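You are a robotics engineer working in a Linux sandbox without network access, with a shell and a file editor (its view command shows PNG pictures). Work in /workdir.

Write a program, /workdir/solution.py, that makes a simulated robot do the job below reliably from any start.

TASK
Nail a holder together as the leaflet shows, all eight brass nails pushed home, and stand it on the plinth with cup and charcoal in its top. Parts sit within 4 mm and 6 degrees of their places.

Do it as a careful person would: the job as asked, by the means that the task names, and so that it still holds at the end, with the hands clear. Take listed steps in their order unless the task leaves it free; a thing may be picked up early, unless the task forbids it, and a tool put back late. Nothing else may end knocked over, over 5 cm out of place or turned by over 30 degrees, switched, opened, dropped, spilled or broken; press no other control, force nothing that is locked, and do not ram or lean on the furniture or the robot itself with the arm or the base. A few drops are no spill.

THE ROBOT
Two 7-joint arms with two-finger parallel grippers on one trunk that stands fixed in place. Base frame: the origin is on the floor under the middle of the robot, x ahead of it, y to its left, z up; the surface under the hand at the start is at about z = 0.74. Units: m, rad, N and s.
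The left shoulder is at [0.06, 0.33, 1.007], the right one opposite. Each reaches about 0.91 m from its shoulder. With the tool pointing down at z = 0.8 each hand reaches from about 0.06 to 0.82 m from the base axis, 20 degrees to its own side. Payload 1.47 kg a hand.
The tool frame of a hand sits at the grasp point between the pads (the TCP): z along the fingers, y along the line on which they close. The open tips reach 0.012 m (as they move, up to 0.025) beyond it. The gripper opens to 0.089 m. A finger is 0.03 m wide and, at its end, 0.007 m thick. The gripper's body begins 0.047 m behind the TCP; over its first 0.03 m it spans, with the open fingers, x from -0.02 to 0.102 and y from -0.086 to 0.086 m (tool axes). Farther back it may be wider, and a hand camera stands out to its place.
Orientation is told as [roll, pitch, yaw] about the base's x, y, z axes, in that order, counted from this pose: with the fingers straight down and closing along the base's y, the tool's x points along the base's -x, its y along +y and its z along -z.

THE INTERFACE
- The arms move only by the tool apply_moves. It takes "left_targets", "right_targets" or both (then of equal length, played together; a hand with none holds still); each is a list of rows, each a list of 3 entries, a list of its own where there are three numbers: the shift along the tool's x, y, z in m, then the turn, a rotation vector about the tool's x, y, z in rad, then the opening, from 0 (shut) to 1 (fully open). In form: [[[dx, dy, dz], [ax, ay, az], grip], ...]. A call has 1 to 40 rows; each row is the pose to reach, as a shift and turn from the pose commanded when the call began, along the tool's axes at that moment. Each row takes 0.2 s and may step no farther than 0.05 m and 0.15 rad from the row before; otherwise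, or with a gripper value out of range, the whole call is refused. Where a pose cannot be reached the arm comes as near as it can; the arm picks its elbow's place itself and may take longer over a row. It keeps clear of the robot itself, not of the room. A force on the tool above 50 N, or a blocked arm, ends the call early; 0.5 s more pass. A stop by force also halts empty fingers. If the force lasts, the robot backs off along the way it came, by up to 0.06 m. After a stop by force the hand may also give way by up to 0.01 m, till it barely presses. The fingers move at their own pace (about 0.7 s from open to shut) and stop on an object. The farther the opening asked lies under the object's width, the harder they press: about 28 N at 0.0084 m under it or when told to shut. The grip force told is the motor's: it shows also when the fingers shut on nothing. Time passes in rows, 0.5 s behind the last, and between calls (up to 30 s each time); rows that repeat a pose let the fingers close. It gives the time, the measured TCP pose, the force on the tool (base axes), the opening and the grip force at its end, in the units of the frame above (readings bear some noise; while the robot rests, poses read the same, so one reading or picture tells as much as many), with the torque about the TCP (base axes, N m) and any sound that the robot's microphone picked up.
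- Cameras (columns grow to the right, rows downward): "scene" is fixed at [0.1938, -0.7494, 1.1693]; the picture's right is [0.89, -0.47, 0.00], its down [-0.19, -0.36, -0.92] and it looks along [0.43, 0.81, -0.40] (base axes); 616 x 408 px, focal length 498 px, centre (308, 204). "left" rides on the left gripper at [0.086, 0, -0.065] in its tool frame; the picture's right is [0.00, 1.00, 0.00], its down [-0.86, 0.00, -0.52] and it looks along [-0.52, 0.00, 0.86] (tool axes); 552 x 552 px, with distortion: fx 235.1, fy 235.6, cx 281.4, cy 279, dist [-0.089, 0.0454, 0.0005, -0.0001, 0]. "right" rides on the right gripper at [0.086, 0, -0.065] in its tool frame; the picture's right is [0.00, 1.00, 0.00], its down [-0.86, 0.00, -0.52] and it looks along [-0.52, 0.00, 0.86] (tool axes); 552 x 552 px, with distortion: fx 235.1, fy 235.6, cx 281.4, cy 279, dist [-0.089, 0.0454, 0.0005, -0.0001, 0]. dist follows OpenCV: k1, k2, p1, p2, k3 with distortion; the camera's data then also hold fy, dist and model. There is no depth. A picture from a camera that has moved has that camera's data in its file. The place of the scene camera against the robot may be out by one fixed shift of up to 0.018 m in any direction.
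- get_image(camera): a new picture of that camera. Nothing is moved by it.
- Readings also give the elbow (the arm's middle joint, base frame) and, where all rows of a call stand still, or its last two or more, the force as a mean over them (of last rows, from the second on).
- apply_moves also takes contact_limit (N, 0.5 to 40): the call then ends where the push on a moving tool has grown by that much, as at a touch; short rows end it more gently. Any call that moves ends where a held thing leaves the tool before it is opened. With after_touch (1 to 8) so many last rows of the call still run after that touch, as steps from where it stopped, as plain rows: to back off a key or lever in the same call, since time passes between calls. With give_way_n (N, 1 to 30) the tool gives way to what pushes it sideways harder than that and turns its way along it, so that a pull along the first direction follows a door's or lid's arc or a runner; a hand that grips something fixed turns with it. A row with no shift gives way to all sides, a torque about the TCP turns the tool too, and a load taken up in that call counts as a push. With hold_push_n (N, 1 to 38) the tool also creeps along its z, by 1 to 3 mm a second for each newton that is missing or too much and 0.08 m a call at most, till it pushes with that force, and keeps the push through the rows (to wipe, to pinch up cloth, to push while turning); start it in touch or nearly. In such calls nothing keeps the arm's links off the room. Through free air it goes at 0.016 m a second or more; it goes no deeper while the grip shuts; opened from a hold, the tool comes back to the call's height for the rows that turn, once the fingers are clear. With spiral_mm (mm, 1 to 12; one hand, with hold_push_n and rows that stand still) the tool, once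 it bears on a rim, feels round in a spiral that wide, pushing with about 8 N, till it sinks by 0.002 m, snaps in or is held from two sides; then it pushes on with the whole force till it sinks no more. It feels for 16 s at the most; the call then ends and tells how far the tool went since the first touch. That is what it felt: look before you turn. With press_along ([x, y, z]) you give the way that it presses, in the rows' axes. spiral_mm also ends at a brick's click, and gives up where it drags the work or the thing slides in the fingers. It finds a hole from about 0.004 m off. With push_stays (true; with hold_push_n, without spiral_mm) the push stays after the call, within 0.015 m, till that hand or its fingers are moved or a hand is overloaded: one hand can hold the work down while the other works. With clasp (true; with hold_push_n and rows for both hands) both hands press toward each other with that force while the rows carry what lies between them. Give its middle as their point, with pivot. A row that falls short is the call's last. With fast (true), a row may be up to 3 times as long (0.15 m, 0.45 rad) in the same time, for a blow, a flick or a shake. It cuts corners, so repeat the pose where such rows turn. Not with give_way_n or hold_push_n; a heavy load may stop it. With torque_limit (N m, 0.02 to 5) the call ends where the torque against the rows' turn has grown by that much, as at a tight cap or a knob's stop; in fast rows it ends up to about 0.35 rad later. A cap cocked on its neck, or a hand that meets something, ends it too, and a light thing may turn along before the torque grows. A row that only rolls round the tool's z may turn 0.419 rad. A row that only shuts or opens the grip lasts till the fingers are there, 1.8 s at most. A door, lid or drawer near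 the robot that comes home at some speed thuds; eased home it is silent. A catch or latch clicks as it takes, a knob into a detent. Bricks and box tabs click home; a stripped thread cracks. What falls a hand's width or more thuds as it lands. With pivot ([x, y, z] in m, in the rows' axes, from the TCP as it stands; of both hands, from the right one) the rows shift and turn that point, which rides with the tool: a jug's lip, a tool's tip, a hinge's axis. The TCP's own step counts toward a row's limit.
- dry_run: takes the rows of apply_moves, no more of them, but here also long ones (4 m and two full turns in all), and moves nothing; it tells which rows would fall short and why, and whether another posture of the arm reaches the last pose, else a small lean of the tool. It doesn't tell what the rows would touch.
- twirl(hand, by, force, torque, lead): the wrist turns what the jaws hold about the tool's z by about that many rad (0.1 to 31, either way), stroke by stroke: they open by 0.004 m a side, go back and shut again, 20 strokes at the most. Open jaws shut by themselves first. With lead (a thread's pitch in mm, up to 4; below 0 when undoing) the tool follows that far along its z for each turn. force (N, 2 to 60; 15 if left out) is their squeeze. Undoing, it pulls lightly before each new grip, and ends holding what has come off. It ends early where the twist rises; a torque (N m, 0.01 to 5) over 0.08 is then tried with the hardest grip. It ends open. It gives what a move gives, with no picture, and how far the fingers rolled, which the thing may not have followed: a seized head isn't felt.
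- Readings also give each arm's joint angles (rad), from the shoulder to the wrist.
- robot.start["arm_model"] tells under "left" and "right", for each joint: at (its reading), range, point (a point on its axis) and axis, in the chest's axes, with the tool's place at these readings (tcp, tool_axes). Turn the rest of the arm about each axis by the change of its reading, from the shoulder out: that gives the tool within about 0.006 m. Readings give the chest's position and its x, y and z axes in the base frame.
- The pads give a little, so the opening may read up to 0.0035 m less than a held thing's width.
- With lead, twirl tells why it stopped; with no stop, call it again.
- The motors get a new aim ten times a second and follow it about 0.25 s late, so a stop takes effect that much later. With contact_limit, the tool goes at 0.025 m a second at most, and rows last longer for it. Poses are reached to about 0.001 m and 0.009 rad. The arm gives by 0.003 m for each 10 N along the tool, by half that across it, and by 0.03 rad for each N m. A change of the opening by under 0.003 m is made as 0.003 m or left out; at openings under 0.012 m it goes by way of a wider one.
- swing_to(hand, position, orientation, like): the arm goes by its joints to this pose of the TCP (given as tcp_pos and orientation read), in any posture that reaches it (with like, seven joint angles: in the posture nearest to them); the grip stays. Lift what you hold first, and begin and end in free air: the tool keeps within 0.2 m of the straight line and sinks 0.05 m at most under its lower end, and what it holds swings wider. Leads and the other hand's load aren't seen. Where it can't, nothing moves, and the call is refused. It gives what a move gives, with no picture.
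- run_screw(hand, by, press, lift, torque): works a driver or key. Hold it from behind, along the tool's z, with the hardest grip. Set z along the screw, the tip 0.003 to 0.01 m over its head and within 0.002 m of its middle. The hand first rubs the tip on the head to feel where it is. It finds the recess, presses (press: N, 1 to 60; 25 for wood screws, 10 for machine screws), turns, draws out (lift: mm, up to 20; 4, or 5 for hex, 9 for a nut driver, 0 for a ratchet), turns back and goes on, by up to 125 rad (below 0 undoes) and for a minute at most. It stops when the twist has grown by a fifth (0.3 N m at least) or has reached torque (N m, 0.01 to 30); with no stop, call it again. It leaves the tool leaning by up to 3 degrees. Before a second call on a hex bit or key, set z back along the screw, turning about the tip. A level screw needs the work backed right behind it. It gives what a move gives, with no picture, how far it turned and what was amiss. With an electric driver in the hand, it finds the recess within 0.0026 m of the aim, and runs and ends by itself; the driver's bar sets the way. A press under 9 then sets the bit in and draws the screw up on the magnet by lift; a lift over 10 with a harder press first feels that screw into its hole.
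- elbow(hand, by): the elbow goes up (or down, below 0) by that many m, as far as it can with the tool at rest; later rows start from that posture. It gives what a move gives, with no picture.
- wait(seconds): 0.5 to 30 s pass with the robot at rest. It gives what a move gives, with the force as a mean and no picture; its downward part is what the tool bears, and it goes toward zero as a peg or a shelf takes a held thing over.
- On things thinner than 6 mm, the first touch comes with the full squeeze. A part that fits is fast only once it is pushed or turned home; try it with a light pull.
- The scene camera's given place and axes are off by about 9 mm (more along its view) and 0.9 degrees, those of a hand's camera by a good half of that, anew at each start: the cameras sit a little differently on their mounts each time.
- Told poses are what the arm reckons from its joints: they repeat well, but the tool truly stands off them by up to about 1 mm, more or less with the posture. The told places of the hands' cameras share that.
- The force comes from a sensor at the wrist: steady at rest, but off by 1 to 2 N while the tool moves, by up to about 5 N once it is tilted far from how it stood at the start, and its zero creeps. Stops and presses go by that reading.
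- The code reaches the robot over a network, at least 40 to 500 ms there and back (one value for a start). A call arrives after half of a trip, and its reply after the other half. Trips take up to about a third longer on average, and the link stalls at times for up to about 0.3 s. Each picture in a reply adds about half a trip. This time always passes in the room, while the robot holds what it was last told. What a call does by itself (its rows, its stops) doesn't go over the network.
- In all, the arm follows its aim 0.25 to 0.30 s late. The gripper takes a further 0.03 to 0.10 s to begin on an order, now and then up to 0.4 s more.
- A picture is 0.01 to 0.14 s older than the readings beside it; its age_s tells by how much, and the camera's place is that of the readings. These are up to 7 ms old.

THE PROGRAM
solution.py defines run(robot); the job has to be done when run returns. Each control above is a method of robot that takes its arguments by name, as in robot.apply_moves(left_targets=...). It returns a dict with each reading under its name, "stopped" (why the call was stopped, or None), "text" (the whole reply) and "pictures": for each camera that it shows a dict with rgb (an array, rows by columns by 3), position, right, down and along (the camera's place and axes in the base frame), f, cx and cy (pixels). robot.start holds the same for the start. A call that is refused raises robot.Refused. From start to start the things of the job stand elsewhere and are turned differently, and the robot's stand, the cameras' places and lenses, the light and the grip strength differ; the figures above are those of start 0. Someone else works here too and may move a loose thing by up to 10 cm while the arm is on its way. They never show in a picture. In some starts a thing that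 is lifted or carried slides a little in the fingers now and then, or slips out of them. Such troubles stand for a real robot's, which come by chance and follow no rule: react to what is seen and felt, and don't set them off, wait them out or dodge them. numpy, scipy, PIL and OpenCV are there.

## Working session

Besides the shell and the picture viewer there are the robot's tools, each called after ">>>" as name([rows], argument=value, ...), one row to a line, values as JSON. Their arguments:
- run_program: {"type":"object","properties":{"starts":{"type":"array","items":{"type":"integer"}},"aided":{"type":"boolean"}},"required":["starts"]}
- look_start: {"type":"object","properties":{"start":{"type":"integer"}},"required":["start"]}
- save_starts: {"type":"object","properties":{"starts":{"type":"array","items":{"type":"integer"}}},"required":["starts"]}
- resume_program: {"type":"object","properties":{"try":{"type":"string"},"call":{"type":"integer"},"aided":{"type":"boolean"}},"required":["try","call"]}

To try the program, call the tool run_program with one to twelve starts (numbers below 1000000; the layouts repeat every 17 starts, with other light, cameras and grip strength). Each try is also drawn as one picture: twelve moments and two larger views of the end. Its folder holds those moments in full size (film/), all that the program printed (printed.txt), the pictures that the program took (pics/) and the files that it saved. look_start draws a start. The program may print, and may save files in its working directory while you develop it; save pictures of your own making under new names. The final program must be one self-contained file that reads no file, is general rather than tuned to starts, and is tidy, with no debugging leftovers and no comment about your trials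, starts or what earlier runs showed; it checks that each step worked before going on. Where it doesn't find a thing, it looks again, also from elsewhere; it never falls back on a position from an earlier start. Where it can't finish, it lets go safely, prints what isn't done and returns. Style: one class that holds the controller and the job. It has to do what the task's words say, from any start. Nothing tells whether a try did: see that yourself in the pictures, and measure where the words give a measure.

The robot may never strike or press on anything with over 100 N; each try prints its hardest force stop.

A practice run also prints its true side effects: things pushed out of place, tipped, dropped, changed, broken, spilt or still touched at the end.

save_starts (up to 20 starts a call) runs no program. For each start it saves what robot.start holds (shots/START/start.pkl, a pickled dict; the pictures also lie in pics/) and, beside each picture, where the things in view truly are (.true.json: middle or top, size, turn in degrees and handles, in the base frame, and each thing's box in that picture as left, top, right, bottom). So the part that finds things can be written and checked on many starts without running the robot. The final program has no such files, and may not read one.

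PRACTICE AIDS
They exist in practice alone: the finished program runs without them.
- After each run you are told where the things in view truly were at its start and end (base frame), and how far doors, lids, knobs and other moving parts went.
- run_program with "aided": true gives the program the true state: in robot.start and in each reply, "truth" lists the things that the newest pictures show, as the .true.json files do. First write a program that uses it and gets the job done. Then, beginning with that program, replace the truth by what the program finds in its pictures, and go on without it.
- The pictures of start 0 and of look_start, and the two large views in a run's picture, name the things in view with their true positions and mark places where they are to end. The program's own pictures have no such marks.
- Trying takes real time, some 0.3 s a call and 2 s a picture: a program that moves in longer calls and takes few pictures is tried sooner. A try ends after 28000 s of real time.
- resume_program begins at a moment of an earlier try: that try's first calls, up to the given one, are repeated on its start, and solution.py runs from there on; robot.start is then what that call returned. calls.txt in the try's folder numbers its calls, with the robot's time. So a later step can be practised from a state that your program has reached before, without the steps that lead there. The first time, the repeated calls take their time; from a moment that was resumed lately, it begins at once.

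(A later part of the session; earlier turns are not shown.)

```bash
cd /workdir && dev/G 041_start240 258 1610 170 | grep -v "pinch?\|push?" | head -170
```

```text
#258 594s fallen nail 0.20 [631.10 104.88 744.5] 0.92 <[630.7 105.7 744.5] [107.6 90 0]>
#263 630s refit nail 5 0.93 <[599.7 13 744.6] [-91.4 90 -103.8]> by[-0.98 -0.31 0.08] [-0.03 0.00 1.24]
#297 698s fallen nail 0.18 [620.24 -13.01 744.5] 0.90 <[619.1 -10.9 744.5] [16.9 90 0]>
#302 738s refit fallen nail 14 0.95 <[619 -10.6 743.8] [167.7 90 152.1]> by[-0.12 0.29 -0.69] [0.00 0.00 1.26]
#336 792s fallen nail 0.22 [632.01 -33.62 744.5] 0.88 <[631.1 -34.4 744.5] [-32.7 90 0]>
#341 831s refit fallen nail 15 0.90 <[631.8 -33.8 744.4] [-179.3 89.9 -149.9]> by[0.69 0.61 -0.11] [-0.02 0.04 -3.24]
#376 891s fallen nail 0.20 [631.27 -62.80 744.5] 0.91 <[629.6 -64.2 744.5] [-51.7 90 0]>
#379 924s refit fallen nail 16 0.93 <[629.7 -64 744.2] [17.5 90 72.5]> by[0.17 0.16 -0.28] [0.00 -0.00 3.26]
#413 978s fallen nail 0.23 [642.74 -40.50 744.5] 0.90 <[641.7 -40.6 744.5] [-54.7 90 0]>
#413 978s fetch fallen nail 17 left 4.7 g48 right 1.0 g17 left 0.3 g0
#418 998s refit fallen nail 17 0.91 <[642.2 -40.3 744.4] [90 -0 146.3]> by[0.51 0.32 -0.07] [-0.00 0.00 1.68]
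#431 1022s refit fallen nail 17 0.95 <[337.7 -249.9 801.9] [64.7 48.4 15.6]> by[-0.22 1.32 0.97] [8.91 -5.02 -0.27]
#443 1041s refit fallen nail 17 0.93 <[352.8 -258.1 890.5] [-98.1 39.4 167.1]> by[-0.27 -0.18 -2.07] [0 -0 0]
#452 1056s refit keyhole panel 1 0.90 <[533.5 244.5 834.1] [-0.1 -3.6 -0.4]> by[0.35 -0.20 0.15] [-0.07 -0.06 -0.05]
#452 1056s refit fallen nail 17 0.69 <[480.7 218.9 864.7] [-177 3.6 -60.1]> by[0.41 0.57 0.00] [-5.62 -0 0]
#456 1064s refit keyhole panel 1 0.86 <[533.6 244.6 834.1] [-0.1 -3.7 -0.4]> by[0.10 0.06 0.07] [0.01 -0.04 -0.05]
#456 1064s hole [-0.76 0.13 -0.04] 0.46
#456 1064s refit fallen nail 17 0.70 <[481.4 210.1 865.3] [-176.9 -1.2 -60.2]> by[-0.11 -0.67 0.02] [-0.60 -0 0]
#456 1064s in hand <[0 -0.2 19.6] [0 -6.2 -90]> nominal <[0 0 20.6] [0 0 -90]>
#458 1068s peck [0.02 -0.42 -0.73]
#460 1071s    press 6.79 [0.29 0.20 0.01] -0.35 [0.72 0.29]
#461 1072s    press 5.47 [-0.01 0.40 -0.00] 2.71 [1.73 -0.39]
#462 1073s    press 3.64 [-0.40 0.00 -0.02] 4.46 [2.42 -0.39]
#463 1075s    press 2.24 [-0.31 0.20 -0.02] 7.64 [3.72 -0.89]
#465 1077s    press 2.25 [-0.21 0.10 -0.01] 2.24 [0.66 -0.19]
#466 1078s    press 1.24 [-0.35 0.10 -0.02] 7.79 [2.81 -0.89]
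#467 1079s    press 1.23 [-0.45 0.10 -0.02] 12.10 [4.54 -1.28]
#468 1081s    press 1.23 [-0.45 0.20 -0.02] 18.27 [6.96 -1.87]
#469 1082s pushed to [0.03 -0.13 13.45] [0 -0.2 -0.7]
#474 1092s    press 7.01 [-0.29 1.11 -0.01] 0.29 [-0.11 -0.19]
#475 1093s    press 6.81 [-0.38 -0.18 -0.02] 5.43 [0.36 0.40]
#476 1094s    press 4.99 [-0.56 -0.48 -0.03] 7.90 [1.50 0.40]
#477 1095s    press 3.81 [-0.29 0.61 -0.01] 11.52 [3.18 -0.08]
#478 1097s    press 3.71 [-0.28 0.51 -0.01] 16.82 [4.65 0.31]
#479 1098s    press 3.71 [-0.28 0.51 -0.01] 22.69 [7.18 -0.57]
#480 1099s    press 3.61 [-0.18 0.51 -0.01] 27.88 [8.46 -0.06]
#481 1100s pressed to 4.13 [-0.4 0.1 1.4] True
#482 1102s === STEP push nail 2 home in keyhole panel 1
#486 1137s refit fallen nail 13 0.94 <[631.3 105.7 744.5] [10.8 89.9 -97.7]> by[0.63 -0.00 0.03] [-0.06 0.00 -0.86]
#517 1193s fallen nail 0.23 [627.81 82.66 744.5] 0.82 <[628.4 83.9 744.5] [113.4 90 0]>
#517 1193s aside fallen nail 18 left 20.23 108
#525 1239s TROUBLE the left hand met something 
#557 1291s fallen nail 0.21 [629.38 81.86 744.5] 0.91 <[628.4 83.8 744.5] [107.9 90 0]>
#597 1394s fallen nail 0.21 [627.88 83.29 744.5] 0.93 <[628.4 83.6 744.5] [113.2 90 0]>
#602 1433s refit fallen nail 20 0.92 <[628.4 83.6 745] [-151.7 90 93]> by[0.04 -0.02 0.52] [0.04 0.00 -2.09]
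#637 1494s fallen nail 0.20 [627.89 81.60 744.5] 0.92 <[628.4 83 744.5] [116 90 0]>
#637 1494s aside fallen nail 21 left 22.11 108
#644 1540s TROUBLE the left hand met something 
#674 1592s fallen nail 0.21 [627.87 82.47 744.5] 0.93 <[628.1 83.6 744.5] [112.3 90 0]>
#679 1630s refit fallen nail 22 0.94 <[628.4 84.1 744.1] [73.8 89.9 -33.5]> by[0.27 0.41 -0.38] [-0.03 -0.04 4.88]
#714 1690s fallen nail 0.20 [627.90 82.06 744.5] 0.93 <[628.3 83.3 744.5] [112.4 90 0]>
#714 1690s aside fallen nail 23 right 22.99 108
#722 1739s TROUBLE the right hand met something 
#749 1782s fallen nail 0.22 [629.25 81.31 744.5] 0.89 <[628.3 83.6 744.5] [115 90 0]>
#753 1816s refit fallen nail 24 0.93 <[627.8 83.3 745.2] [-162.2 90 82.1]> by[-0.52 -0.33 0.74] [0.03 -0.00 -0.65]
#785 1870s fallen nail 0.21 [625.80 79.76 744.5] 0.94 <[627.3 80.9 744.5] [107.7 90 0]>
#824 1964s fallen nail 0.19 [626.79 72.89 744.5] 0.93 <[626.9 74.9 744.5] [102.1 90 0]>
#829 2002s refit fallen nail 26 0.93 <[627 74 744.6] [44.6 90 -64.4]> by[0.03 -0.87 0.06] [-0.03 -0.01 -6.91]
#864 2065s fallen nail 0.19 [626.47 63.02 744.5] 0.93 <[627.4 64.3 744.5] [107.2 90 0]>
#905 2167s fallen nail 0.21 [626.87 44.32 744.5] 0.84 <[627.3 45.9 744.5] [111.1 90 0]>
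#944 2275s fallen nail 0.20 [626.78 24.43 744.5] 0.91 <[626.8 25.3 744.5] [108.7 90 0]>
#949 2316s refit fallen nail 29 0.93 <[627.1 25 744.6] [-125.7 89.9 126.6]> by[0.30 -0.23 0.14] [0.04 0.02 0.92]
#984 2383s fallen nail 0.21 [620.59 2.03 744.5] 0.92 <[621.2 3.6 744.5] [109.2 90 0]>
#984 2383s TROUBLE there is no way to hold the fallen nail 30 
#986 2390s fetch nail 2 right 1.1 g14 left 0.1 g0
#989 2400s refit nail 2 0.97 <[415.3 -255.7 745.4] [62.9 90 71.7]> by[-0.06 0.27 0.89] [0.02 -0.00 0.36]
#995 2414s refused 3 <[422.3 -289.6 798] [-20.8 43.1 -104.5]> [-0.12 0.29 -0.14 2.31 0.79 1.17 -2.30]
#1002 2425s refit nail 2 0.96 <[422.8 -259 800.9] [-159.3 43.1 104.1]> by[0.38 -0.14 -1.77] [0 0 -0]
#1010 2437s refit keyhole panel 1 0.89 <[532.9 244.2 833.6] [-0.2 -3.6 -0.2]> by[-0.71 -0.35 -0.58] [-0.08 0.05 0.19]
#1010 2437s refit nail 2 0.71 <[482.3 272.1 864.8] [176.2 -1.8 89.8]> by[-0.00 0.15 -0.00] [1.84 -0 -0]
#1014 2444s refit keyhole panel 1 0.88 <[533.1 244 833.9] [-0.2 -3.6 -0.3]> by[0.13 -0.15 0.31] [0.00 0.03 -0.04]
#1014 2444s hole [-0.79 0.10 -0.05] 0.32
#1014 2444s refit nail 2 0.64 <[481.9 278.7 862.9] [176.3 1 89.3]> by[-0.51 -0.08 -0.00] [-1.11 -0 0]
#1014 2444s in hand <[-0.4 0.1 21.6] [0 0.7 -90]> nominal <[0 0 20.6] [0 0 -90]>
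#1016 2448s peck [-0.16 0.22 -0.65]
#1018 2450s    press 8.87 [0.47 0.00 0.03] -0.47 [0.33 -0.00]
#1019 2452s    press 8.69 [-0.81 -0.09 -0.05] 3.71 [1.76 0.30]
#1020 2453s    press 5.37 [-0.89 -0.10 -0.05] 2.53 [0.43 -0.49]
#1021 2454s    press 3.88 [-0.70 -0.30 -0.04] 5.22 [0.26 0.61]
#1022 2455s    press 2.61 [-0.32 -0.20 -0.02] 8.29 [-0.33 -0.08]
#1024 2458s    press 2.61 [-0.32 -0.20 -0.02] -0.21 [-0.18 -0.20]
#1025 2459s    press 2.61 [-0.32 -0.10 -0.02] 5.05 [0.57 -1.18]
#1026 2461s    press 1.69 [-0.56 0.29 -0.03] 9.85 [2.06 -1.47]
#1027 2462s    press -1.61 [-0.65 -0.01 -0.04] 9.00 [1.32 -0.47]
#1028 2463s pushed to [-0.17 0.04 16.47] [-0.6 -0.3 1.2]
#1033 2473s    press 5.00 [0.00 0.16 -0.00] 0.69 [-0.04 -0.09]
#1034 2474s    press 4.87 [-0.48 -0.03 -0.03] 5.77 [0.93 0.51]
#1035 2475s    press 4.36 [-0.55 0.06 -0.03] 9.30 [1.30 -0.17]
#1036 2476s    press 4.17 [-0.44 0.06 -0.02] 15.58 [3.90 -0.66]
#1037 2478s    press 4.16 [-0.54 0.06 -0.03] 21.97 [6.59 -1.24]
#1038 2479s    press 4.06 [-0.53 0.06 -0.03] 28.15 [9.29 -1.63]
#1039 2480s pressed to 4.49 [-0.2 -0.7 1] True
#1040 2481s === STEP push nail 3 home in keyhole panel 1
#1040 2481s fetch nail 3 right 0.4 g15 left 0.0 g0
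#1046 2493s refit nail 3 0.95 <[388.2 76.3 743.9] [-27.1 89.9 84.3]> by[0.44 -1.04 -0.63] [0.05 -0.00 -0.01]
#1058 2515s refit nail 3 0.97 <[422.5 -262.8 798.8] [159.1 43.2 75.3]> by[-1.11 -0.44 2.04] [0 -0 0]
#1067 2529s refit keyhole panel 1 0.91 <[532.9 245.3 833.6] [-0.1 -3.6 -0]> by[-0.17 1.29 -0.26] [0.09 0.02 0.26]
#1067 2529s refit nail 3 0.84 <[578.9 208.9 870.5] [176.3 -1 89.7]> by[-1.19 -0.04 -0.00] [1.09 -0 0]
#1071 2536s refit keyhole panel 1 0.90 <[533.1 245.2 833.5] [-0.1 -3.6 -0]> by[0.19 -0.18 -0.1] [0.00 0.00 0.01]
#1071 2536s hole [-0.69 0.10 -0.04] 0.40
#1071 2536s refit nail 3 0.84 <[582.5 201.5 868.3] [176.3 0.3 89.6]> by[1.28 0.27 -0.00] [0.00 -0 0]
#1071 2536s in hand <[0.3 0.3 19.3] [0 1.1 -90]> nominal <[0 0 20.6] [0 0 -90]>
#1073 2540s peck [-0.18 -0.28 -0.29]
#1075 2544s    press 4.10 [0.56 -0.31 0.03] 0.48 [-0.23 0.10]
#1076 2546s    press 3.25 [-0.27 -0.01 -0.01] 3.93 [1.95 -0.48]
#1077 2547s    press 1.74 [-0.28 0.17 -0.01] 6.49 [2.79 -0.77]
#1079 2549s    press 1.76 [0.01 -0.52 0.00] 0.39 [-0.02 -0.19]
#1080 2550s    press 1.73 [-0.38 0.47 -0.02] 5.46 [2.35 -1.18]
#1081 2552s    press 1.23 [-0.45 -0.02 -0.02] 9.21 [3.12 -0.86]
#1082 2553s    press 1.22 [-0.55 0.17 -0.03] 12.73 [3.30 -1.35]
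#1083 2554s    press 1.12 [-0.54 0.27 -0.03] 17.67 [5.29 -1.93]
#1084 2555s pushed to [-0.02 -0.51 13.60] [0.2 -0.4 0.9]
#1089 2564s    press 8.74 [-0.15 -0.32 -0.00] 0.80 [0.04 0.00]
#1090 2566s    press 8.43 [-0.33 0.46 -0.02] 4.72 [0.30 -0.28]
#1091 2567s    press 7.51 [-0.67 -0.33 -0.04] 8.26 [0.68 -0.27]
#1092 2568s    press 5.21 [-0.53 -0.04 -0.03] 8.44 [0.47 -0.46]
#1093 2569s    press 4.33 [-0.27 0.25 -0.01] 12.27 [0.73 -0.95]
#1094 2570s    press 4.21 [-0.47 0.35 -0.03] 17.46 [3.60 -0.53]
#1095 2572s    press 4.11 [-0.46 0.35 -0.03] 21.93 [4.52 -1.52]
#1096 2573s    press 4.12 [-0.36 0.45 -0.02] 26.51 [5.74 -1.10]
#1097 2575s pressed to 4.46 [0 -0.5 2.8] True
#1098 2576s === STEP push nail 4 home in keyhole panel 1
#1098 2576s fetch nail 6 right 0.1 g15 left 0.0 g0
#1101 2583s refit nail 6 0.95 <[476.2 -138.3 744.6] [-43.1 89.9 -134.2]> by[-0.15 0.49 0.13] [-0.04 0.04 0.37]
#1113 2603s refit nail 6 0.96 <[423.4 -260.3 799.6] [159.2 43 75.2]> by[-0.53 -0.15 0.18] [0 -0 0]
#1123 2618s refit keyhole panel 1 0.85 <[532.5 245.2 833.5] [-0 -3.6 -0.1]> by[-0.61 0.00 -0.01] [0.05 -0.07 -0.08]
#1123 2618s refit nail 6 0.78 <[580.2 279 869.6] [176.4 -1.5 90]> by[-1.11 0.32 -0] [1.81 -0 0]
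#1127 2626s refit keyhole panel 1 0.85 <[532.6 245.6 833.6] [0 -3.6 -0.2]> by[0.19 0.40 0.08] [0.07 0.05 -0.13]
#1127 2626s hole [-0.69 0.10 -0.04] 0.31
#1127 2626s refit nail 6 0.76 <[581.4 287.2 869.1] [176.4 -0.3 90]> by[0.76 -0.02 0.00] [0.18 -0 -0]
#1127 2626s in hand <[-0.1 0.3 20] [0 2 -90]> nominal <[0 0 20.6] [0 0 -90]>
#1129 2630s peck [-0.49 0.31 0.08]
#1131 2633s    press 8.42 [0.58 0.41 0.03] 1.17 [-0.37 -0.19]
#1132 2634s    press 6.08 [-0.06 0.31 -0.00] 3.62 [1.97 0.60]
#1133 2636s    press 3.75 [-0.42 -0.18 -0.02] 4.24 [2.13 0.60]
#1134 2637s    press 2.84 [-0.56 0.10 -0.03] 6.92 [1.86 0.21]
#1136 2639s    press 2.88 [0.13 0.40 0.00] -0.18 [0.31 0.29]
#1137 2640s    press 2.76 [-0.25 0.50 -0.01] 4.72 [1.80 0.60]
#1138 2642s    press 1.36 [-0.17 -0.39 -0.01] 7.56 [2.43 1.01]
#1139 2643s    press 0.22 [-0.80 0.20 -0.05] 8.79 [1.25 1.11]
#1140 2644s pushed to [0.08 -0.38 14.49] [0.9 -0.8 0.9]
#1145 2653s    press 8.03 [0.46 0.30 0.02] 0.51 [0.16 0.20]
#1146 2654s    press 7.47 [-0.49 0.39 -0.03] 5.08 [1.18 0.40]
#1147 2656s    press 6.83 [-1.05 0.09 -0.06] 7.99 [1.30 0.21]
#1148 2657s    press 4.75 [-0.62 -0.10 -0.03] 8.02 [0.20 0.81]
#1149 2658s    press 4.25 [-0.69 -0.20 -0.04] 13.06 [0.68 0.52]
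#1150 2659s    press 4.15 [-0.59 -0.10 -0.03] 16.47 [2.37 0.32]
#1151 2661s    press 4.05 [-0.68 0.09 -0.04] 20.70 [2.61 -0.36]
#1152 2662s    press 4.05 [-0.68 0.09 -0.04] 26.19 [5.47 -0.75]
#1153 2663s pressed to 4.48 [1 0 2.2] True
#1154 2664s === STEP 
#1154 2664s === STEP turn it over into bay B
#1154 2664s fetch trough left 0.0 g1 right 0.1 g56
#1158 2670s refit trough 0.79 <[532.6 245 801.8] [0 -0.1 -0.3]> by[-0.09 -0.54 0.18] [-0.02 -0.06 -0.03]
#1163 2680s refit trough 0.78 <[532.5 245.4 891.8] [-0 -0.9 -0.3]> by[0.72 0.07 -0.09] [-0.26 1.04 0.23]
#1172 2697s refit trough 0.67 <[419 -288.2 927.2] [-91.8 0.6 -24.3]> by[0.86 -0.12 -4.84] [-1.92 0.08 -0.31]
#1179 2720s refused 3 <[521.7 -6.7 980.5] [-11.3 15.1 -76.1]> [0.36 0.41 0.15 1.46 0.24 1.39 -1.38]
#1184 2731s refit trough 0.74 <[532 95.1 899] [179.6 0.3 0.4]> by[0.87 0.01 -1.32] [0.41 0.45 -0.60]
#1184 2731s base 0.78 <[0.2 -0.2 -0.2] [-0 0 0.2]>
#1191 2748s base 0.81 <[0 0.1 -0.2] [0 0 0.1]>
#1191 2748s sits trough 0.79 <[0.9 0.4 1.8] [0.2 0.5 0.3]>
#1191 2748s === STEP lay keyhole panel 2 on
#1191 2748s fetch keyhole panel 2 left 0.1 g1 left 0.0 g1
#1193 2750s refit keyhole panel 2 0.91 <[549.1 412.8 763.4] [-0 -0 -0.5]> by[-1.09 0.15 -0.63] [0.00 0.00 -0.19]
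#1203 2768s refit keyhole panel 2 0.89 <[533.5 95 860.1] [0.1 -3.6 -0.1]> by[0.08 -0.02 -1.16] [-0.00 -0.15 0.04]
#1203 2768s base 0.75 <[-0.1 -0.1 0.5] [0 0 -0.1]>
#1209 2777s base 0.80 <[0.2 0.1 0.1] [0 -0.1 -0.1]>
#1209 2777s sits keyhole panel 2 0.90 <[0.5 -0.3 -0.6] [-0.1 0.1 0]>
#1209 2777s === STEP push nail 1 home in keyhole panel 2
#1209 2777s fetch nail 1 right 0.0 g14 left 0.0 g0
```

```bash
cd /workdir && cat src/c_parts.py | head -150; dev/G 036_start206 0 30 170 | grep "nail"; ls runs | grep -E "start(2|19|36|53|70|87|104|121|138|155|206|223)$"
```

```text
# The things, in mm. Panels, holder and bays have x toward the wide end, y across and z up as they lie in the jig.

THICK = 7.5
FLARE, RISE = 0.083, 0.062
HOLE_X = 50


def half_width(x):
    return 41.6 + FLARE * x


def half_depth(x):
    return 28.2 + RISE * x


def slab(outline, low, high, fillings):
    top, bottom = ring([(x, y, high) for x, y in outline], 1), ring([(x, y, low) for x, y in outline], -1)
    faces = np.stack([top.faces[:, 0], np.roll(top.faces[:, 0], 1, 0)], 1)
    sharp = np.flatnonzero(dot(faces[:, 0], faces[:, 1]) < 0.9)
    uprights = SimpleNamespace(corners=np.vstack([top.corners, bottom.corners]), edges=np.c_[sharp, sharp + len(outline)],
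                               faces=faces[sharp], solids=[])
    return union(top, bottom, uprights, *[filling(convex([(x, y, z) for x, y in part for z in (low, high)])) for part in fillings])


def panel_shape(end, half, horn, notch, narrow, wide):
    side = [(notch - end, -narrow), (-end, horn - half(-end)), (-end, -half(-end)),
            (end, -half(end)), (end, horn - half(end)), (end - notch, -wide)]
    middle = [(x, s * half(x)) for x in (notch - end, end - notch) for s in (-1, 1)]
    return slab(side + [(x, -y) for x, y in side[::-1]], -THICK / 2, THICK / 2,
                [middle, side[1:5], [(x, -y) for x, y in side[1:5]]])


def jig_shape():
    def wall(x):
        return half_width(x) + 0.7

    parts = [ring([(-106, -149.4, 12), (88, -149.4, 12), (88, 149.4, 12), (-106, 149.4, 12)], 1),
             filling(box((-106, 88), (-149.4, 149.4), (0, 12)))]
    for y0, floor in ((75, 33.7), (-75, 21.4)):
        parts.append(convex([(x, y0 + s * (wall(x) + 10), z) for x in (-88, 88) for s in (-1, 1) for z in (12, floor - RISE * x)]))
        for s, (e, inner) in itertools.product((-1, 1), ((-1, 27.2), (1, 40.2))):
            def profile(x, thickness):
                low, top = floor - RISE * x, 97.4 + RISE * x
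                return (0, low), (thickness, low), (thickness, top), (2.3, top), (0, top - 2.9)

            parts.append(convex([(x, y0 + s * (wall(x) + d), z) for x in (e * 63.6, e * 88) for d, z in profile(x, 10)]))
            parts.append(convex([(e * (80 + d), y0 + s * y, z) for y in (inner, wall(e * 80)) for d, z in profile(e * 84, 8)]))
    parts.append(convex([(x, 75 + s * (33.2 + FLARE * x - d), z - RISE * x) for x in (-48.9, 48.9) for s in (-1, 1)
                         for d, z in ((0, 33.7), (0, 59.9), (2.9, 64.8))]))
    for e in (-1, 1):
        parts.append(convex([(e * x, 75 + s * wall(e * x), 33.7 - RISE * e * 80 + z) for s in (-1, 1)
                             for x, z in ((77, 0), (82.1, 0), (82.1, 13.4), (80, 13.4), (77, 7.6))]))
    return union(*parts)


def plinth_shape():
    half = [(46, -46), (46, -24.4), (39, -15.8), (39, 15.8), (46, 24.4), (46, 46)]
    base = slab(half + [(-x, -y) for x, y in half], 0, 17.5,
                [list(itertools.product(x, y)) for x, y in (((-39, 39), (-46, 46)), ((-46, 46), (24, 46)), ((-46, 46), (-46, -24)))])
    return union(base, convex([(a * (22 - d), b * (26 - d), z) for a in (-1, 1) for b in (-1, 1)
                               for d, z in ((0, 17.5), (0, 36.8), (2.7, 41.5))]))


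def cup_shape():
    def rim(x, y, z):
        half = [(x, 4 - y), (x, y - 4), (x - 4, y), (4 - x, y)]
        return [(a, b, z) for a, b in half] + [(-a, -b, z) for a, b in half]

    top, foot = rim(28.2, 35.5, 40), rim(23.8, 30.4, 0)
    walls = [[(x * k, y * k, z) for x, y, z in (top[i], top[i - 1], foot[i], foot[i - 1]) for k in (0.975, 1)] for i in range(8)]
    return union(ring(top, 1), ring(foot, -1), ring(rim(23.2, 29.6, 0.8), 1),
                 *[filling(convex(wall)) for wall in walls + [foot + rim(23.8, 30.4, 0.8)]],
                 *[box((s * 28.2, s * 42), (-19, 19), (39.3, 40.1)) for s in (-1, 1)])


def circle(radius, count):
    return [(radius * np.cos(a), radius * np.sin(a)) for a in np.arange(count) * 2 * np.pi / count]


def mouths(outline, *poses):
    """The edges of an opening at each pose in the upper face of a part, and likewise in its lower face."""
    edges = ring([(x, y, 0) for x, y in outline], 1)
    edges.faces[:, 0] = edges.faces[:, 1]
    return union(*[moved(edges, side @ pose) for pose in poses for side in (np.eye(4), OVER)])


KEYHOLE = [(-18.3, 0), (-13.5, 9), (-7, 13.6), (-3, 11), (7.5, 13.5), (15, 11.5), (21, 6.3), (23.4, 0)]
HOLES = np.array([(x, s * (half_width(x) - THICK / 2), THICK / 2) for x in (-HOLE_X, HOLE_X) for s in (-1, 1)]) * MM
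FACE_PANEL = union(panel_shape(79, half_width, 6.4, 12.9, 15.5, 26.7), mouths(circle(1.4, 8), *[shift(*hole) for hole in HOLES]),
                   mouths(KEYHOLE + [(x, -y) for x, y in KEYHOLE[-2:0:-1]], at_mm(z=THICK / 2)))
SIDE_PANEL = union(moved(panel_shape(75.7, half_depth, 4.8, 10, 9.7, 17.5), ON_EDGE),
                   mouths(circle(1.4, 8), *[at_mm(x, 0, half_depth(x)) for x in (-HOLE_X, HOLE_X)]))
JIG, PLINTH, CUP = jig_shape(), plinth_shape(), cup_shape()
CHARCOAL = slab(circle(16.7, 16), -8, 8, [circle(16.7, 16)])
NAIL_BLOCK = box((-40, 40), (-75, 75), (0, 13))
SLOTTED_BLOCK = box((-50, 50), (-42, 42), (0, 28))
RACK = box((-43, 43), (-110, 110), (0, 19.5))
STANDS = {"rack": (RACK, "keyhole panel"), "slotted block": (SLOTTED_BLOCK, "side panel")}
LEAFLET = union(convex([(x, y, z) for y in (-211, 211) for x, z in ((0, 1), (148, 265), (151, 264), (3, 0))]),
                filling(convex([(x, y, z) for y in (-200, 200) for x, z in ((3, 0), (149, 262), (153, 262), (195, 0))])))

# The table top round the jig, which is screwed to it, and what borders on it: the wall and the next bench.
TABLE_TOP = 0.74
TABLE = np.array([(-0.23, -0.52), (0.3, 0.46)])
HANDY = 0.42, -0.08
BORDERS = union(box((295, 400), (-900, 900), (0, 900)), box((-300, 300), (550, 900), (0, 60)), box((-300, 300), (720, 900), (0, 280)))

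# Places: of the panels and the cup in the holder, of the holder in the bays and on the plinth, of the charcoal.
SIDE_PLACES = [shift(y=s * (half_width(0) - THICK / 2) * MM) @ turn(z=s * np.arctan(FLARE)) for s in (-1, 1)]
FACE_PLACE = shift(z=(half_depth(0) + THICK / 2) * MM) @ turn(y=-np.arctan(RISE))
BAY_A, BAY_B = shift(0, 75 * MM, 62 * MM), shift(0, -75 * MM, 62 * MM)
ON_PLINTH = shift(z=96.5 * MM) @ turn(y=-90 * DEG)
CUP_PLACE = turn(y=90 * DEG) @ shift(z=(66 - 39.3) * MM)
CHARCOAL_PLACE, CHARCOAL_ROOM = shift(z=12.5 * MM), box((-23, 23), (-29, 29), (-8, 8))
SIDES = union(*[moved(SIDE_PANEL, place) for place in SIDE_PLACES])
TROUGH = joined(SIDES, moved(FACE_PANEL, FACE_PLACE))
HOLDER = joined(TROUGH, moved(FACE_PANEL, OVER @ FACE_PLACE))

# How the loose things rest, above the table top.
SIDE_REST = shift(z=40.3 * MM) @ turn(y=-np.arctan(RISE))
FACE_REST = shift(z=23.6 * MM)
CHARCOAL_REST = shift(z=8 * MM)

# The hands.
WIDE_OPEN = 0.0888
LIMB = convex([(x, y, z) for x, y in circle(55, 8) for z in (-35, 360)])
EYE = np.array([0.086, 0, -0.065])
SIGHT = unit(np.array([-0.3, 0, 1]))
AROUND = np.array([(x, y, 0) for x, y in circle(15 * MM, 6)])

# A nail as balls (x, y, z, radius), with its origin in the middle of the head and z toward the point.
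NAIL_LENGTH, HEAD_RADIUS, HEAD_HALF = 20 * MM, 4.5 * MM, 2 * MM
NAIL_POINT = np.array([0, 0, NAIL_LENGTH])
NAIL_BALLS = np.array([(0, 0, z, min(1.05, 0.3 * (20 - z))) for z in np.linspace(2.5, 19, 18)] + [(0, 0, 0.2, 2.1)]
                      + [(x, y, 1.1, 1.5) for x, y in circle(3.15, 14)] + [(x, y, 0.3, 1.9) for x, y in circle(2.1, 7)]) * MM
NAIL = union(convex([(x, y, z) for x, y in circle(4.5, 12) for z in (-1.5, 2)]), box((-1, 1), (-1, 1), (2, 20)))
LYING_NAILS = [turn(z=yaw * DEG) @ turn(y=90 * DEG) @ at_mm(z=-along) for yaw in range(0, 360, 12) for along in (0, 3, 8)]
SPIRAL = np.array([(0, 0), (1.2, 0.5), (1.2, -0.5), (2.2, 0.4), (-1, 0.5), (-1, -0.5), (2.2, -0.5), (0, 1.2), (0, -1.2), (-2, 0), (0, 0)]) * MM
UPRIGHT_NAILS = [at_mm(x, y, -2.5) for x in (-4, 0, 4) for y in (-4, 0, 4)]
#25 32s located nail block 0.65 <[411.8 -119.8 740] [0 -0 0.1]>
#25 32s nail 0.24 0.94 <[350.8 24.6 744.5] [-134.5 90 0]>
#25 32s nail 0.23 0.95 <[522.6 -271.7 744.5] [-99 90 0]>
#25 32s nail 0.23 0.95 <[414.6 -255.8 744.5] [-8.7 90 0]>
#25 32s nail 0.22 0.90 <[387.2 77.5 744.5] [-110.9 90 0]>
#25 32s nail 0.21 0.90 <[599.8 12.7 744.5] [13.1 90 0]>
#25 32s nail 0.19 0.92 <[476.2 -138.5 744.5] [91.8 90 0]>
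#25 32s nail 0.18 0.91 <[552.1 -158.4 744.5] [-73.5 90 0]>
#25 32s nail 0.15 0.93 <[633 103 744.5] [116.7 90 0]>
006_start2
017_start2
020_start2
027_start19
028_start36
029_start53
029_start70
033_start104
033_start121
033_start87
035_start138
036_start206
037_start223
```

```bash
cd /workdir && ls runs/041_start240/pics | sed -n '20,30p;50,56p'; for r in "228 232" "521 526" "640 645" "718 723"; do dev/L 041_start240 $r 220 | grep -v "pinch?\|STATE"; echo; done
```

```text
015_left.png
018_left.json
018_left.png
020_left.json
020_left.png
022_left.json
022_left.png
025_right.json
025_right.png
027_right.json
027_right.png
097_left.png
1003_left.json
1003_left.png
1008_right.json
1008_right.png
1016_left.json
1016_left.png
#228 549s pic 62 l take<set_aside
#228 549s refit fallen nail 12 0.9105 <[631.6 105.4 744.8] [177.8 89.9 68.5]> by [0.5884 -0.7096 0.2859] [0.0549 -0.0214 -0.4524]
#229 551s move l <[640.3 104.9 870.4] [-0.3 -0.5 0.2]> e [0.2 0 0.1] F [-0.2 -0.5 0.6] w 43.1 0.1
#230 555s move l <[640 104.7 795.8] [-0.2 -0.4 0.2]> e [-0.1 -0.2 34] F [-0.7 -0.4 1.4] w 43.1 0.1 stopped in row 5 (left hand): CONTACT
#231 556s move l <[640.3 104.9 870.2] [-0.3 -0.5 0.2]> e [0.2 0 -0.1] F [-0.3 -0.3 0.3] w 43.1 0
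#231 556s TROUBLE the left hand met something 
#232 557s move l <[619.5 113.4 896.7] [-0.3 -0.5 0.2]> e [-0 0.5 -0.7] F [0.1 -0.3 0.2] w 43.1 0

#521 1232s move l <[640 84.4 871.2] [0.1 -0.6 -0.2]> e [0.2 -0.3 0.3] F [-0.5 -0.4 0.1] w 88.9 0.2
#522 1232s pic 129 l take<set_aside
#523 1234s move l <[639.6 84.4 870.5] [0.1 -0.5 -0.2]> e [-0.2 -0.3 -0.4] F [-0.4 -0.3 0.1] w 37.2 0
#524 1238s move l <[639.6 84.2 795.8] [0 -0.5 -0.2]> e [-0.2 -0.5 33.4] F [-0.8 0.5 1.3] w 37.2 0 stopped in row 5 (left hand): CONTACT
#525 1239s move l <[639.6 84.6 870.2] [0.1 -0.4 -0.2]> e [-0.2 -0.1 -0.7] F [-0.2 -0.2 -0.2] w 36.7 0.1
#525 1239s TROUBLE the left hand met something 
#526 1241s move l <[639.8 84.4 896.4] [0.1 -0.5 -0.2]> e [-0 -0.3 0.5] F [-0.3 -0.2 0] w 37.2 0.1

#640 1533s move l <[639.2 72.3 871.8] [0.3 0.8 -0.9]> e [-0.1 0 0.7] F [-0.4 -0.3 0.3] w 88.9 0
#641 1533s pic 159 l take<set_aside
#642 1534s move l <[638.7 72.4 871] [0.3 0.8 -0.9]> e [-0.6 0.1 -0.1] F [0 -0.6 0.5] w 36.7 0
#643 1538s move l <[639.1 72.5 796.3] [0.2 0.8 -1]> e [-0.2 0.2 33.7] F [-0.5 0.3 1] w 36.7 0.1 stopped in row 5 (left hand): CONTACT
#644 1540s move l <[639.4 72.6 871.3] [0.3 0.8 -0.9]> e [0.1 0.3 0.2] F [-0.3 -0.5 1] w 36.7 0.1
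#644 1540s TROUBLE the left hand met something 
#645 1542s move l <[639.6 72.4 901.9] [0.3 0.8 -0.9]> e [0 0.2 0.8] F [0.2 -0.4 0.2] w 36.7 0.1

#718 1732s move r <[638.7 72.3 871.2] [0.3 0.2 0.2]> e [-0.3 -0.7 -0] F [0.4 0.3 -0.3] w 88.9 0
#719 1732s pic 179 r take<set_aside
#720 1733s move r <[638.7 72.4 871.3] [0.4 0.2 0.3]> e [-0.3 -0.6 0.1] F [0.1 0.2 0] w 35.6 0
#721 1737s move r <[638.7 72.9 796.4] [0.3 0.1 0.2]> e [-0.3 -0.1 33.7] F [-0.5 -0.3 0.3] w 35.6 0.1 stopped in row 5 (right hand): CONTACT
#722 1739s move r <[639.1 73.1 870.8] [0.3 0.2 0.3]> e [0.1 0.1 -0.4] F [0.2 -0.1 -0.2] w 35.6 0.3
#722 1739s TROUBLE the right hand met something 
#723 1741s move r <[639 72.8 901.3] [0.4 0.1 0.3]> e [-0.1 -0.1 0.1] F [-0.6 0 -0.4] w 35.6 0
```

```bash
cd /workdir && cat src/e_ways.py
```

```text
# Ways to hold the things. A grip has the tool's pose in the thing's frame, the width held with its play,
# the openings to come and to leave with, and how far above its place the fingers keep the thing.

def grips_at(frame, width, opening, leans=(0,), cost=0.0, strain=3.0, release=None, rise=0, play=None):
    """Grips whose finger tips go as deep as a frame's origin, along its z, and close along its y."""
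    grips = []
    for lean, half_turn in itertools.product(np.array(leans) * DEG, (0, np.pi)):
        back = (11 * abs(np.sin(lean)) - 4 * (1 - np.cos(lean))) * MM
        tool = frame @ shift(z=-back) @ turn(y=lean) @ turn(z=half_turn) @ shift(z=-tip_reach(width * MM))
        grips.append(SimpleNamespace(tool=tool, width=width * MM, play=(play or 0.6 + width / 16) * MM, rise=at_mm(z=rise),
                                     opening=min(opening * MM, WIDE_OPEN), release=min((release or opening) * MM, WIDE_OPEN),
                                     cost=cost + strain * abs(lean)))
    return grips


def both_ways(*angles):
    return [0] + [side * angle for angle in angles for side in (-1, 1)]


def edge_grips(place, depth):
    """On the faces of a side panel, over its upper edge."""
    return [grip for x in (0, -20, -35) for grip in
            grips_at(place @ at_mm(x, 0, half_depth(x) - depth) @ DOWN, THICK, 24, both_ways(10, 20, 30), -x / 25)]


def face_panel_grips():
    return grips_at(at_mm(-24, 0, 1.2 - THICK / 2) @ DOWN, 2 * half_width(-9), 89, both_ways(5, 10), strain=12)


def body_grips(place):
    """Across the holder, from over a keyhole panel."""
    return grips_at(place @ at_mm(-26, 0, half_depth(-26) + THICK - 26) @ DOWN, 2 * half_width(-11), 89, both_ways(10, 20, 30))


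def trough_grips():
    return body_grips(np.eye(4)) + [grip for place in SIDE_PLACES for grip in edge_grips(place @ OVER, 25)]


def wall_grips():
    """On a wall of the holder, from its wide end."""
    walls = SIDE_PLACES + [side @ FACE_PLACE @ ON_EDGE for side in (np.eye(4), OVER)]
    return [grip for wall in walls for grip in grips_at(wall @ at_mm(40) @ turn(y=-90 * DEG), THICK, 22, both_ways(10, 20, 30))]


def cup_grips():
    return (grips_at(at_mm(z=33) @ DOWN, 71, 86, both_ways(8, 14, 20), 4, release=77, rise=9) +
            grips_at(at_mm(z=27) @ turn(z=90 * DEG) @ DOWN, 84, 89, both_ways(8, 16)))


def grips_round(spans, beyond):
    """From all sides on each (frame, width), closing along its y, with the tips so many mm beyond its origin."""
    return [grip for (frame, width), angle in itertools.product(spans, np.arange(16) * np.pi / 8)
            for grip in grips_at(frame @ turn(y=angle) @ at_mm(z=beyond), width, width + 13, cost=3 + 30 * abs(frame[0, 3]))]


def panel_grips(half, xs, place=np.eye(4)):
    """All round a panel that lies in the x-z plane of its place: on its faces, and across it at each x."""
    faces = [at_mm(x, 0, side * (half(x) - 10)) for x in (-50, -15, 15, 50) for side in (-1, 1)]
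    faces += [at_mm(-55), at_mm(55)]
    return (grips_round([(place @ frame, THICK) for frame in faces], 8) +
            grips_round([(place @ at_mm(x) @ ON_EDGE, 2 * half(x + 12)) for x in xs], 2.6))


def tube_grips(depth):
    """All round the trough or the holder: across its width, and across a side panel plus so much depth."""
    return grips_round([(at_mm(-26, 0, z), 2 * half_width(-13)) for z in (-18, 18)] +
                       [(at_mm(x, y, THICK - depth / 2) @ ON_EDGE, 2 * half_depth(x + 13) + depth) for x in (-25, 10) for y in (-32, 32)], 10)


def shank_grips():
    """On the shank of a nail that lies level, with the head standing out."""
    return [grip for roll in np.array(both_ways(5)) * DEG for grip in
            grips_at(turn(z=roll) @ at_mm(3.7 - 11 * abs(roll), 0, 22.5) @ turn(y=90 * DEG), 2, 8, cost=8 * abs(roll))]


def head_grips():
    """On a nail's head from behind."""
    return [grip for lean in both_ways(8, 16, 24) for grip in
            grips_at(turn(z=90 * DEG) @ at_mm(z=4.5 + 11 * abs(np.sin(lean * DEG))), 9, 16, [lean], strain=6)]


def point_grips():
    """On a nail's shank from its point, with the leading corner of the fingers."""
    return [grip for lean in np.array(both_ways(20, 40)) * DEG for grip in
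            grips_at(at_mm(z=12) @ DOWN @ turn(y=lean) @ at_mm(9 * np.sign(lean), 0, 3 - 2 * abs(lean)), 2, 14, cost=1)]


def rim_grips():
    """From above on the head of a lying nail, with the leading corner of the fingers, so that the shank stands out."""
    spots = [(lean, 11.5, lean / 20) for lean in (0, 6, 12, 20)] + [(0, 13.5, 2), (-2.5, 13, 3)]
    grips = []
    for skew, (lean, aside, cost) in itertools.product(np.array(both_ways(10, 20, 30)) * DEG, spots):
        slant = abs(np.sin(skew))
        corner = at_mm(min(aside, 13.5 - 7 * slant), 0, 3.2)
        frame = turn(z=-90 * DEG) @ turn(x=skew) @ turn(y=(90 + lean) * DEG) @ corner
        grips += grips_at(frame, 9.5, 15.5, cost=2 + cost + 5 * slant, play=2.5)
    return grips


def kind_of(shape, rest=np.eye(4), period=360, flips=False, grips=(), more=(), first=(), between=()):
    """A kind of thing: how it rests, after how many degrees it looks the same, and whether it does so when turned over.

    It has its usual grips and more for when these won't do. Others only serve to pick it up or to pass it on.
    """
    twins = [turn(z=yaw * DEG) @ side for yaw in range(0, 180, period) for side in (np.eye(4), OVER)[:1 + flips]]
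    return SimpleNamespace(shape=shape, rest=rest, yaws=np.arange(0, period, 4) * DEG, twins=twins, grips=grips,
                           last=[*grips, *more], between=between, all_grips=[*grips, *more, *between, *first])


KINDS = {
    "leaflet": kind_of(LEAFLET),
    "nail block": kind_of(NAIL_BLOCK, period=180),
    "plinth": kind_of(PLINTH, period=180),
    "cup": kind_of(CUP, period=180, grips=cup_grips(), more=grips_round([(at_mm(z=26), 70), (at_mm(z=14) @ turn(z=90 * DEG), 53)], 7)),
    "charcoal": kind_of(CHARCOAL, CHARCOAL_REST, 20, True, grips_at(at_mm(z=1) @ DOWN, 33, 44, both_ways(8, 14, 19), release=35.5, rise=13),
                        grips_round([(np.eye(4), 33), (at_mm(10) @ ON_EDGE, 16)], 3)),
    "side panel": kind_of(SIDE_PANEL, SIDE_REST, 360, True, edge_grips(np.eye(4), 19), panel_grips(half_depth, (-45, 0, 45))),
    "keyhole panel": kind_of(FACE_PANEL, FACE_REST, 360, True, face_panel_grips(), panel_grips(half_width, (-55, -18), ON_EDGE)),
    "nail": kind_of(NAIL, period=90, grips=head_grips() + shank_grips(), first=rim_grips(), between=point_grips()),
    "fallen nail": kind_of(NAIL, period=15, grips=head_grips(), first=rim_grips(), between=point_grips()),
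    "trough": kind_of(TROUGH, grips=trough_grips(), more=tube_grips(THICK)),
    "holder": kind_of(HOLDER, grips=body_grips(np.eye(4)) + body_grips(OVER) + wall_grips(), more=tube_grips(2 * THICK)),
}

# How far a fit may move a pose along and about the base axes, or for a held thing the tool's axes.
LYING = [0.01, 0.01, 0.001, 0.002, 0.002, 0.1]
LOOSE = [0.01, 0.01, 0.01, 0.1, 0.1, 0.1]
PINCHED = [0.01, 0.001, 0.01, 0.005, 0.15, 0.02]
SPANNED = [0.01, 0.002, 0.01, 0.005, 0.15, 0.1]
SUNK = [0.0003, 0.002, 0.01, 0.005, 0.15, 0.02]
TURNED = [0.01, 0.003, 0.01, 0.02, 0.8, 0.05]
SLIGHT = [0.003, 0.003, 0.003, 0.003, 0.003, 0.006]
SEATED = [0.002, 0.002, 0.002, 0.02, 0.02, 0.02]

# The first looks over the table: hand, place from the jig's middle, distance and yaw.
SURVEY = [(RIGHT, -0.1, -0.33, 0.25, 0), (RIGHT, 0.11, -0.36, 0.25, 180), (RIGHT, 0, -0.3, 0.25, 90),
          (LEFT, -0.1, 0.02, 0.26, 0), (LEFT, 0, 0, 0.25, 90), (LEFT, -0.04, 0.04, 0.25, 180), (LEFT, 0, 0.05, 0.25, 270),
          (LEFT, -0.04, 0.3, 0.27, 270), (LEFT, -0.04, 0.33, 0.29, 180),
          (RIGHT, -0.04, -0.15, 0.25, 90), (RIGHT, -0.11, -0.08, 0.25, 180), (RIGHT, -0.11, -0.12, 0.25, 290)]
```

```bash
cd /workdir && dev/G 036_start206 79 330 170 | grep -v "pinch?\|push?\|press\|refit" | head -40; echo; dev/G 035_start138 79 330 170 | grep -v "pinch?\|push?\|press\|refit" | head -30
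```

```text
#79 144s base 0.72 <[-0.3 -0.2 0.2] [-0 0.1 0]>
#79 144s sits keyhole panel 1 0.81 <[0.2 -0.2 0.1] [-0.1 0.2 0]>
#79 144s === STEP push nail 1 home in keyhole panel 1
#79 144s aside nail 8 left 19.62 114
#85 184s TROUBLE the left hand met something 
#114 225s fallen nail 0.16 [631.37 101.66 744.5] 0.91 <[631.9 102.7 744.5] [117.3 90 0]>
#114 225s aside fallen nail 9 left 21.26 108
#150 321s fallen nail 0.19 [524.57 249.03 841.99] 0.04 <[522.6 246.4 842] [-58.4 90 0]>
#162 345s fallen nail 0.14 [370.07 151.53 744.5] 0.89 <[369.1 151.4 744.5] [42.7 90 0]>
#162 345s fetch fallen nail 10 left 3.4 g24 right 1.0 g16 left 0.1 g0
#204 425s hole [-0.59 0.09 -0.03] 0.23
#204 425s in hand <[-0.1 0.1 19.7] [0 2.3 -90]> nominal <[0 0 20.6] [0 0 -90]>
#206 429s peck [0.03 -0.18 -0.63]
#216 442s pushed to [0.51 0.15 14.69] [1.9 0 0.2]
#228 459s === STEP push nail 2 home in keyhole panel 1
#228 459s aside nail 5 right 8.44 114
#272 560s fallen nail 0.17 [382.66 -0.62 744.5] 0.92 <[382.5 0.5 744.5] [11.8 90 0]>
#272 560s fetch fallen nail 11 left 2.0 g25 right 1.0 g16 left 0.1 g0
#315 641s hole [-0.59 -0.20 -0.03] 0.21
#315 641s in hand <[-0.1 0.2 19.6] [0 3.6 -90]> nominal <[0 0 20.6] [0 0 -90]>
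#317 645s peck [-0.07 -0.15 -0.41]
#327 658s pushed to [-0.08 0.10 14.82] [1.4 1.1 0.5]

#79 147s base 0.70 <[-0.2 0.5 0] [0.1 0.1 0.1]>
#79 147s sits keyhole panel 1 0.86 <[0.9 0.2 -0.2] [0 0.1 -0.2]>
#79 147s === STEP push nail 1 home in keyhole panel 1
#79 147s aside nail 6 left 22.87 114
#86 191s TROUBLE the left hand missed the nail 6 
#114 236s fallen nail 0.21 [631.55 97.33 744.5] 0.92 <[632.3 98.4 744.5] [111.5 90 0]>
#149 328s fallen nail 0.22 [629.15 94.87 744.5] 0.93 <[629.5 95.5 744.5] [108.6 90 0]>
#149 328s aside fallen nail 10 left 18.41 108
#156 374s TROUBLE the left hand met something 
#185 418s fallen nail 0.19 [628.98 95.01 744.5] 0.93 <[629.3 95.4 744.5] [110.7 90 0]>
#185 418s aside fallen nail 11 left 28.09 108
#226 528s fallen nail 0.20 [392.37 -3.67 744.5] 0.88 <[391 -3.7 744.5] [40.4 90 0]>
#226 528s fetch fallen nail 12 left 2.0 g25 right 1.0 g18 left 0.0 g0
#268 610s hole [-0.84 0.08 -0.04] 0.33
#268 610s in hand <[0.2 0.1 19.5] [0 3.8 -90]> nominal <[0 0 20.6] [0 0 -90]>
#270 614s peck [0.03 0.19 -0.86]
#282 629s pushed to [-0.09 -0.29 13.91] [1.2 0 1.1]
#295 648s === STEP push nail 2 home in keyhole panel 1
#295 648s aside nail 7 right 7.74 114
#304 695s TROUBLE the right hand missed the nail 7 
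```

```bash
cd /workdir && grep -n "def hand_shape" -B12 -A75 src/*.py | cut -d- -f2- | cut -c1-220
```

```text
95-def core_of(shape):
96-    """Points inside a shape, but not deep in a hollow."""
97-    points = 0.7 * shape.corners + 0.3 * shape.corners.mean(0)
98-    gap = gap_to(points, shape.solids)
99-    return points[gap < max(gap.min(), 0) + MM]
100-
101-
102-def tip_reach(width):
103-    """How far the finger tips stand beyond the TCP at an opening."""
104-    return np.sqrt(0.055 ** 2 - (width / 2 - 0.0085) ** 2) - 0.0298
105-
106-
src/b_shape.py:107:def hand_shape(width, margin=0.0):
108-    """Fingers, knuckles and body of a hand, in its tool frame."""
109-    half, tip, m = width / 2 / MM, tip_reach(width) / MM, margin / MM
110-    parts = [convex([(x * a, y * b, z) for x, y, z in ((25 + m, 52 + m, m - 46), (37 + m, 52 + m, -150))
111-                     for a in (-1, 1) for b in (-1, 1)])]
112-    for side in (-1, 1):
113-        parts.append(box((-16 - m, 16 + m), (side * (half - m), side * (half + 7 + m)), (tip - 55, tip + m)))
114-        parts.append(box((-9 - m, 9 + m), (side * half, side * (half + 14 + m)), (tip - 55, tip - 11 + m)))
115-        parts.append(convex([(x, side * y, z) for x in (-17 - m, 17 + m) for y, z in (
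116-            (half - m, tip - 42 + m), (half + 19 + m, tip - 42 + m), (half * 0.8 + 52 + m, tip - 64 - half / 3 + m),
117-            (half * 0.8 + 52 + m, -85), (10, -85))]))
118-    return union(*parts)
119-
120-
121-@functools.lru_cache(None)
122-def whole_hand(width_mm):
123-    """A hand with its camera, its cable and the wrist."""
124-    return union(hand_shape(width_mm * MM), box((-62, -30), (-20, 20), (-123, -77)), box((30, 116), (-22, 22), (-122, -57)),
125-                 convex([(55 * np.cos(a), 55 * np.sin(a), z) for a in np.arange(8) * np.pi / 4 for z in (-150, -330)]))
126-
127-
128-def filled(corners):
129-    """Points all over a convex body."""
130-    pairs = np.array(list(itertools.combinations(corners, 2)))
131-    return np.vstack([corners] + [pairs[:, 0] * part + pairs[:, 1] * (1 - part) for part in (0.25, 0.5, 0.75)])
132-
133-
134-@functools.lru_cache(None)
135-def hand_probes(width_mm):
136-    """Points that stand for the hand in its tool frame, and the room that each needs."""
137-    half, tip = width_mm / 2, tip_reach(width_mm * MM) / MM
138-    bodies = [(1, [(x, 50 * b, z) for x, z in ((-18, -47), (28, -47), (-25, -77), (28, -77)) for b in (-1, 0, 1)]),
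139-              (3, [(x * a, y * b, z) for x, y, z in ((27, 49, -95), (37, 42, -150)) for a in (-1, 1) for b in (-1, 1)]),
140-              (1, list(itertools.product((-53, -35), (-16, 16), (-118, -84))))]
141-    for side in (-1, 1):
142-        bodies += [(0, [(a * x, side * y, z) for a in (-1, 1) for y in (half, half + 7) for x, z in ((13, tip), (15.5, tip - 4))]),
143-                   (0.5, list(itertools.product((-15.5, 15.5), (side * half, side * (half + 7)), (tip - 42, tip - 8)))),
144-                   (0.5, list(itertools.product((-9, 9), [side * (half + 14)], (tip - 42, tip - 10)))),
145-                   (1.5, [(a * x, side * y, z) for a in (-1, 1) for x, y, z in (
146-                       (16, half + 2, tip - 42), (16, half + 18, tip - 42),
147-                       (9, half * 0.75 + 54, tip - 63 - half / 2.5))])]
148-    groups = [(room, filled(np.array(corners, float))) for room, corners in bodies]
149-    groups += [(23, [(89, 0, -84)]), (14, [(70, 0, -100), (52, 0, -112)]), (54, [(0, 0, z) for z in (-170, -210, -250)])]
150-    return (np.vstack([points for _, points in groups]) * MM,
151-            np.concatenate([np.full(len(points), room) for room, points in groups]) * MM)
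```

```bash
cd /workdir; grep -l "met something" runs/0[34]*/log.txt | while read f; do echo $f $(grep -c "met something" $f); done
```

```text
runs/035_start138/log.txt 1
runs/036_start206/log.txt 1
runs/036_start211/log.txt 3
runs/036_start214/log.txt 1
runs/038_start228/log.txt 3
runs/038_start233/log.txt 2
runs/038_start250/log.txt 16
runs/041_start240/log.txt 6
runs/041_start242/log.txt 5
```

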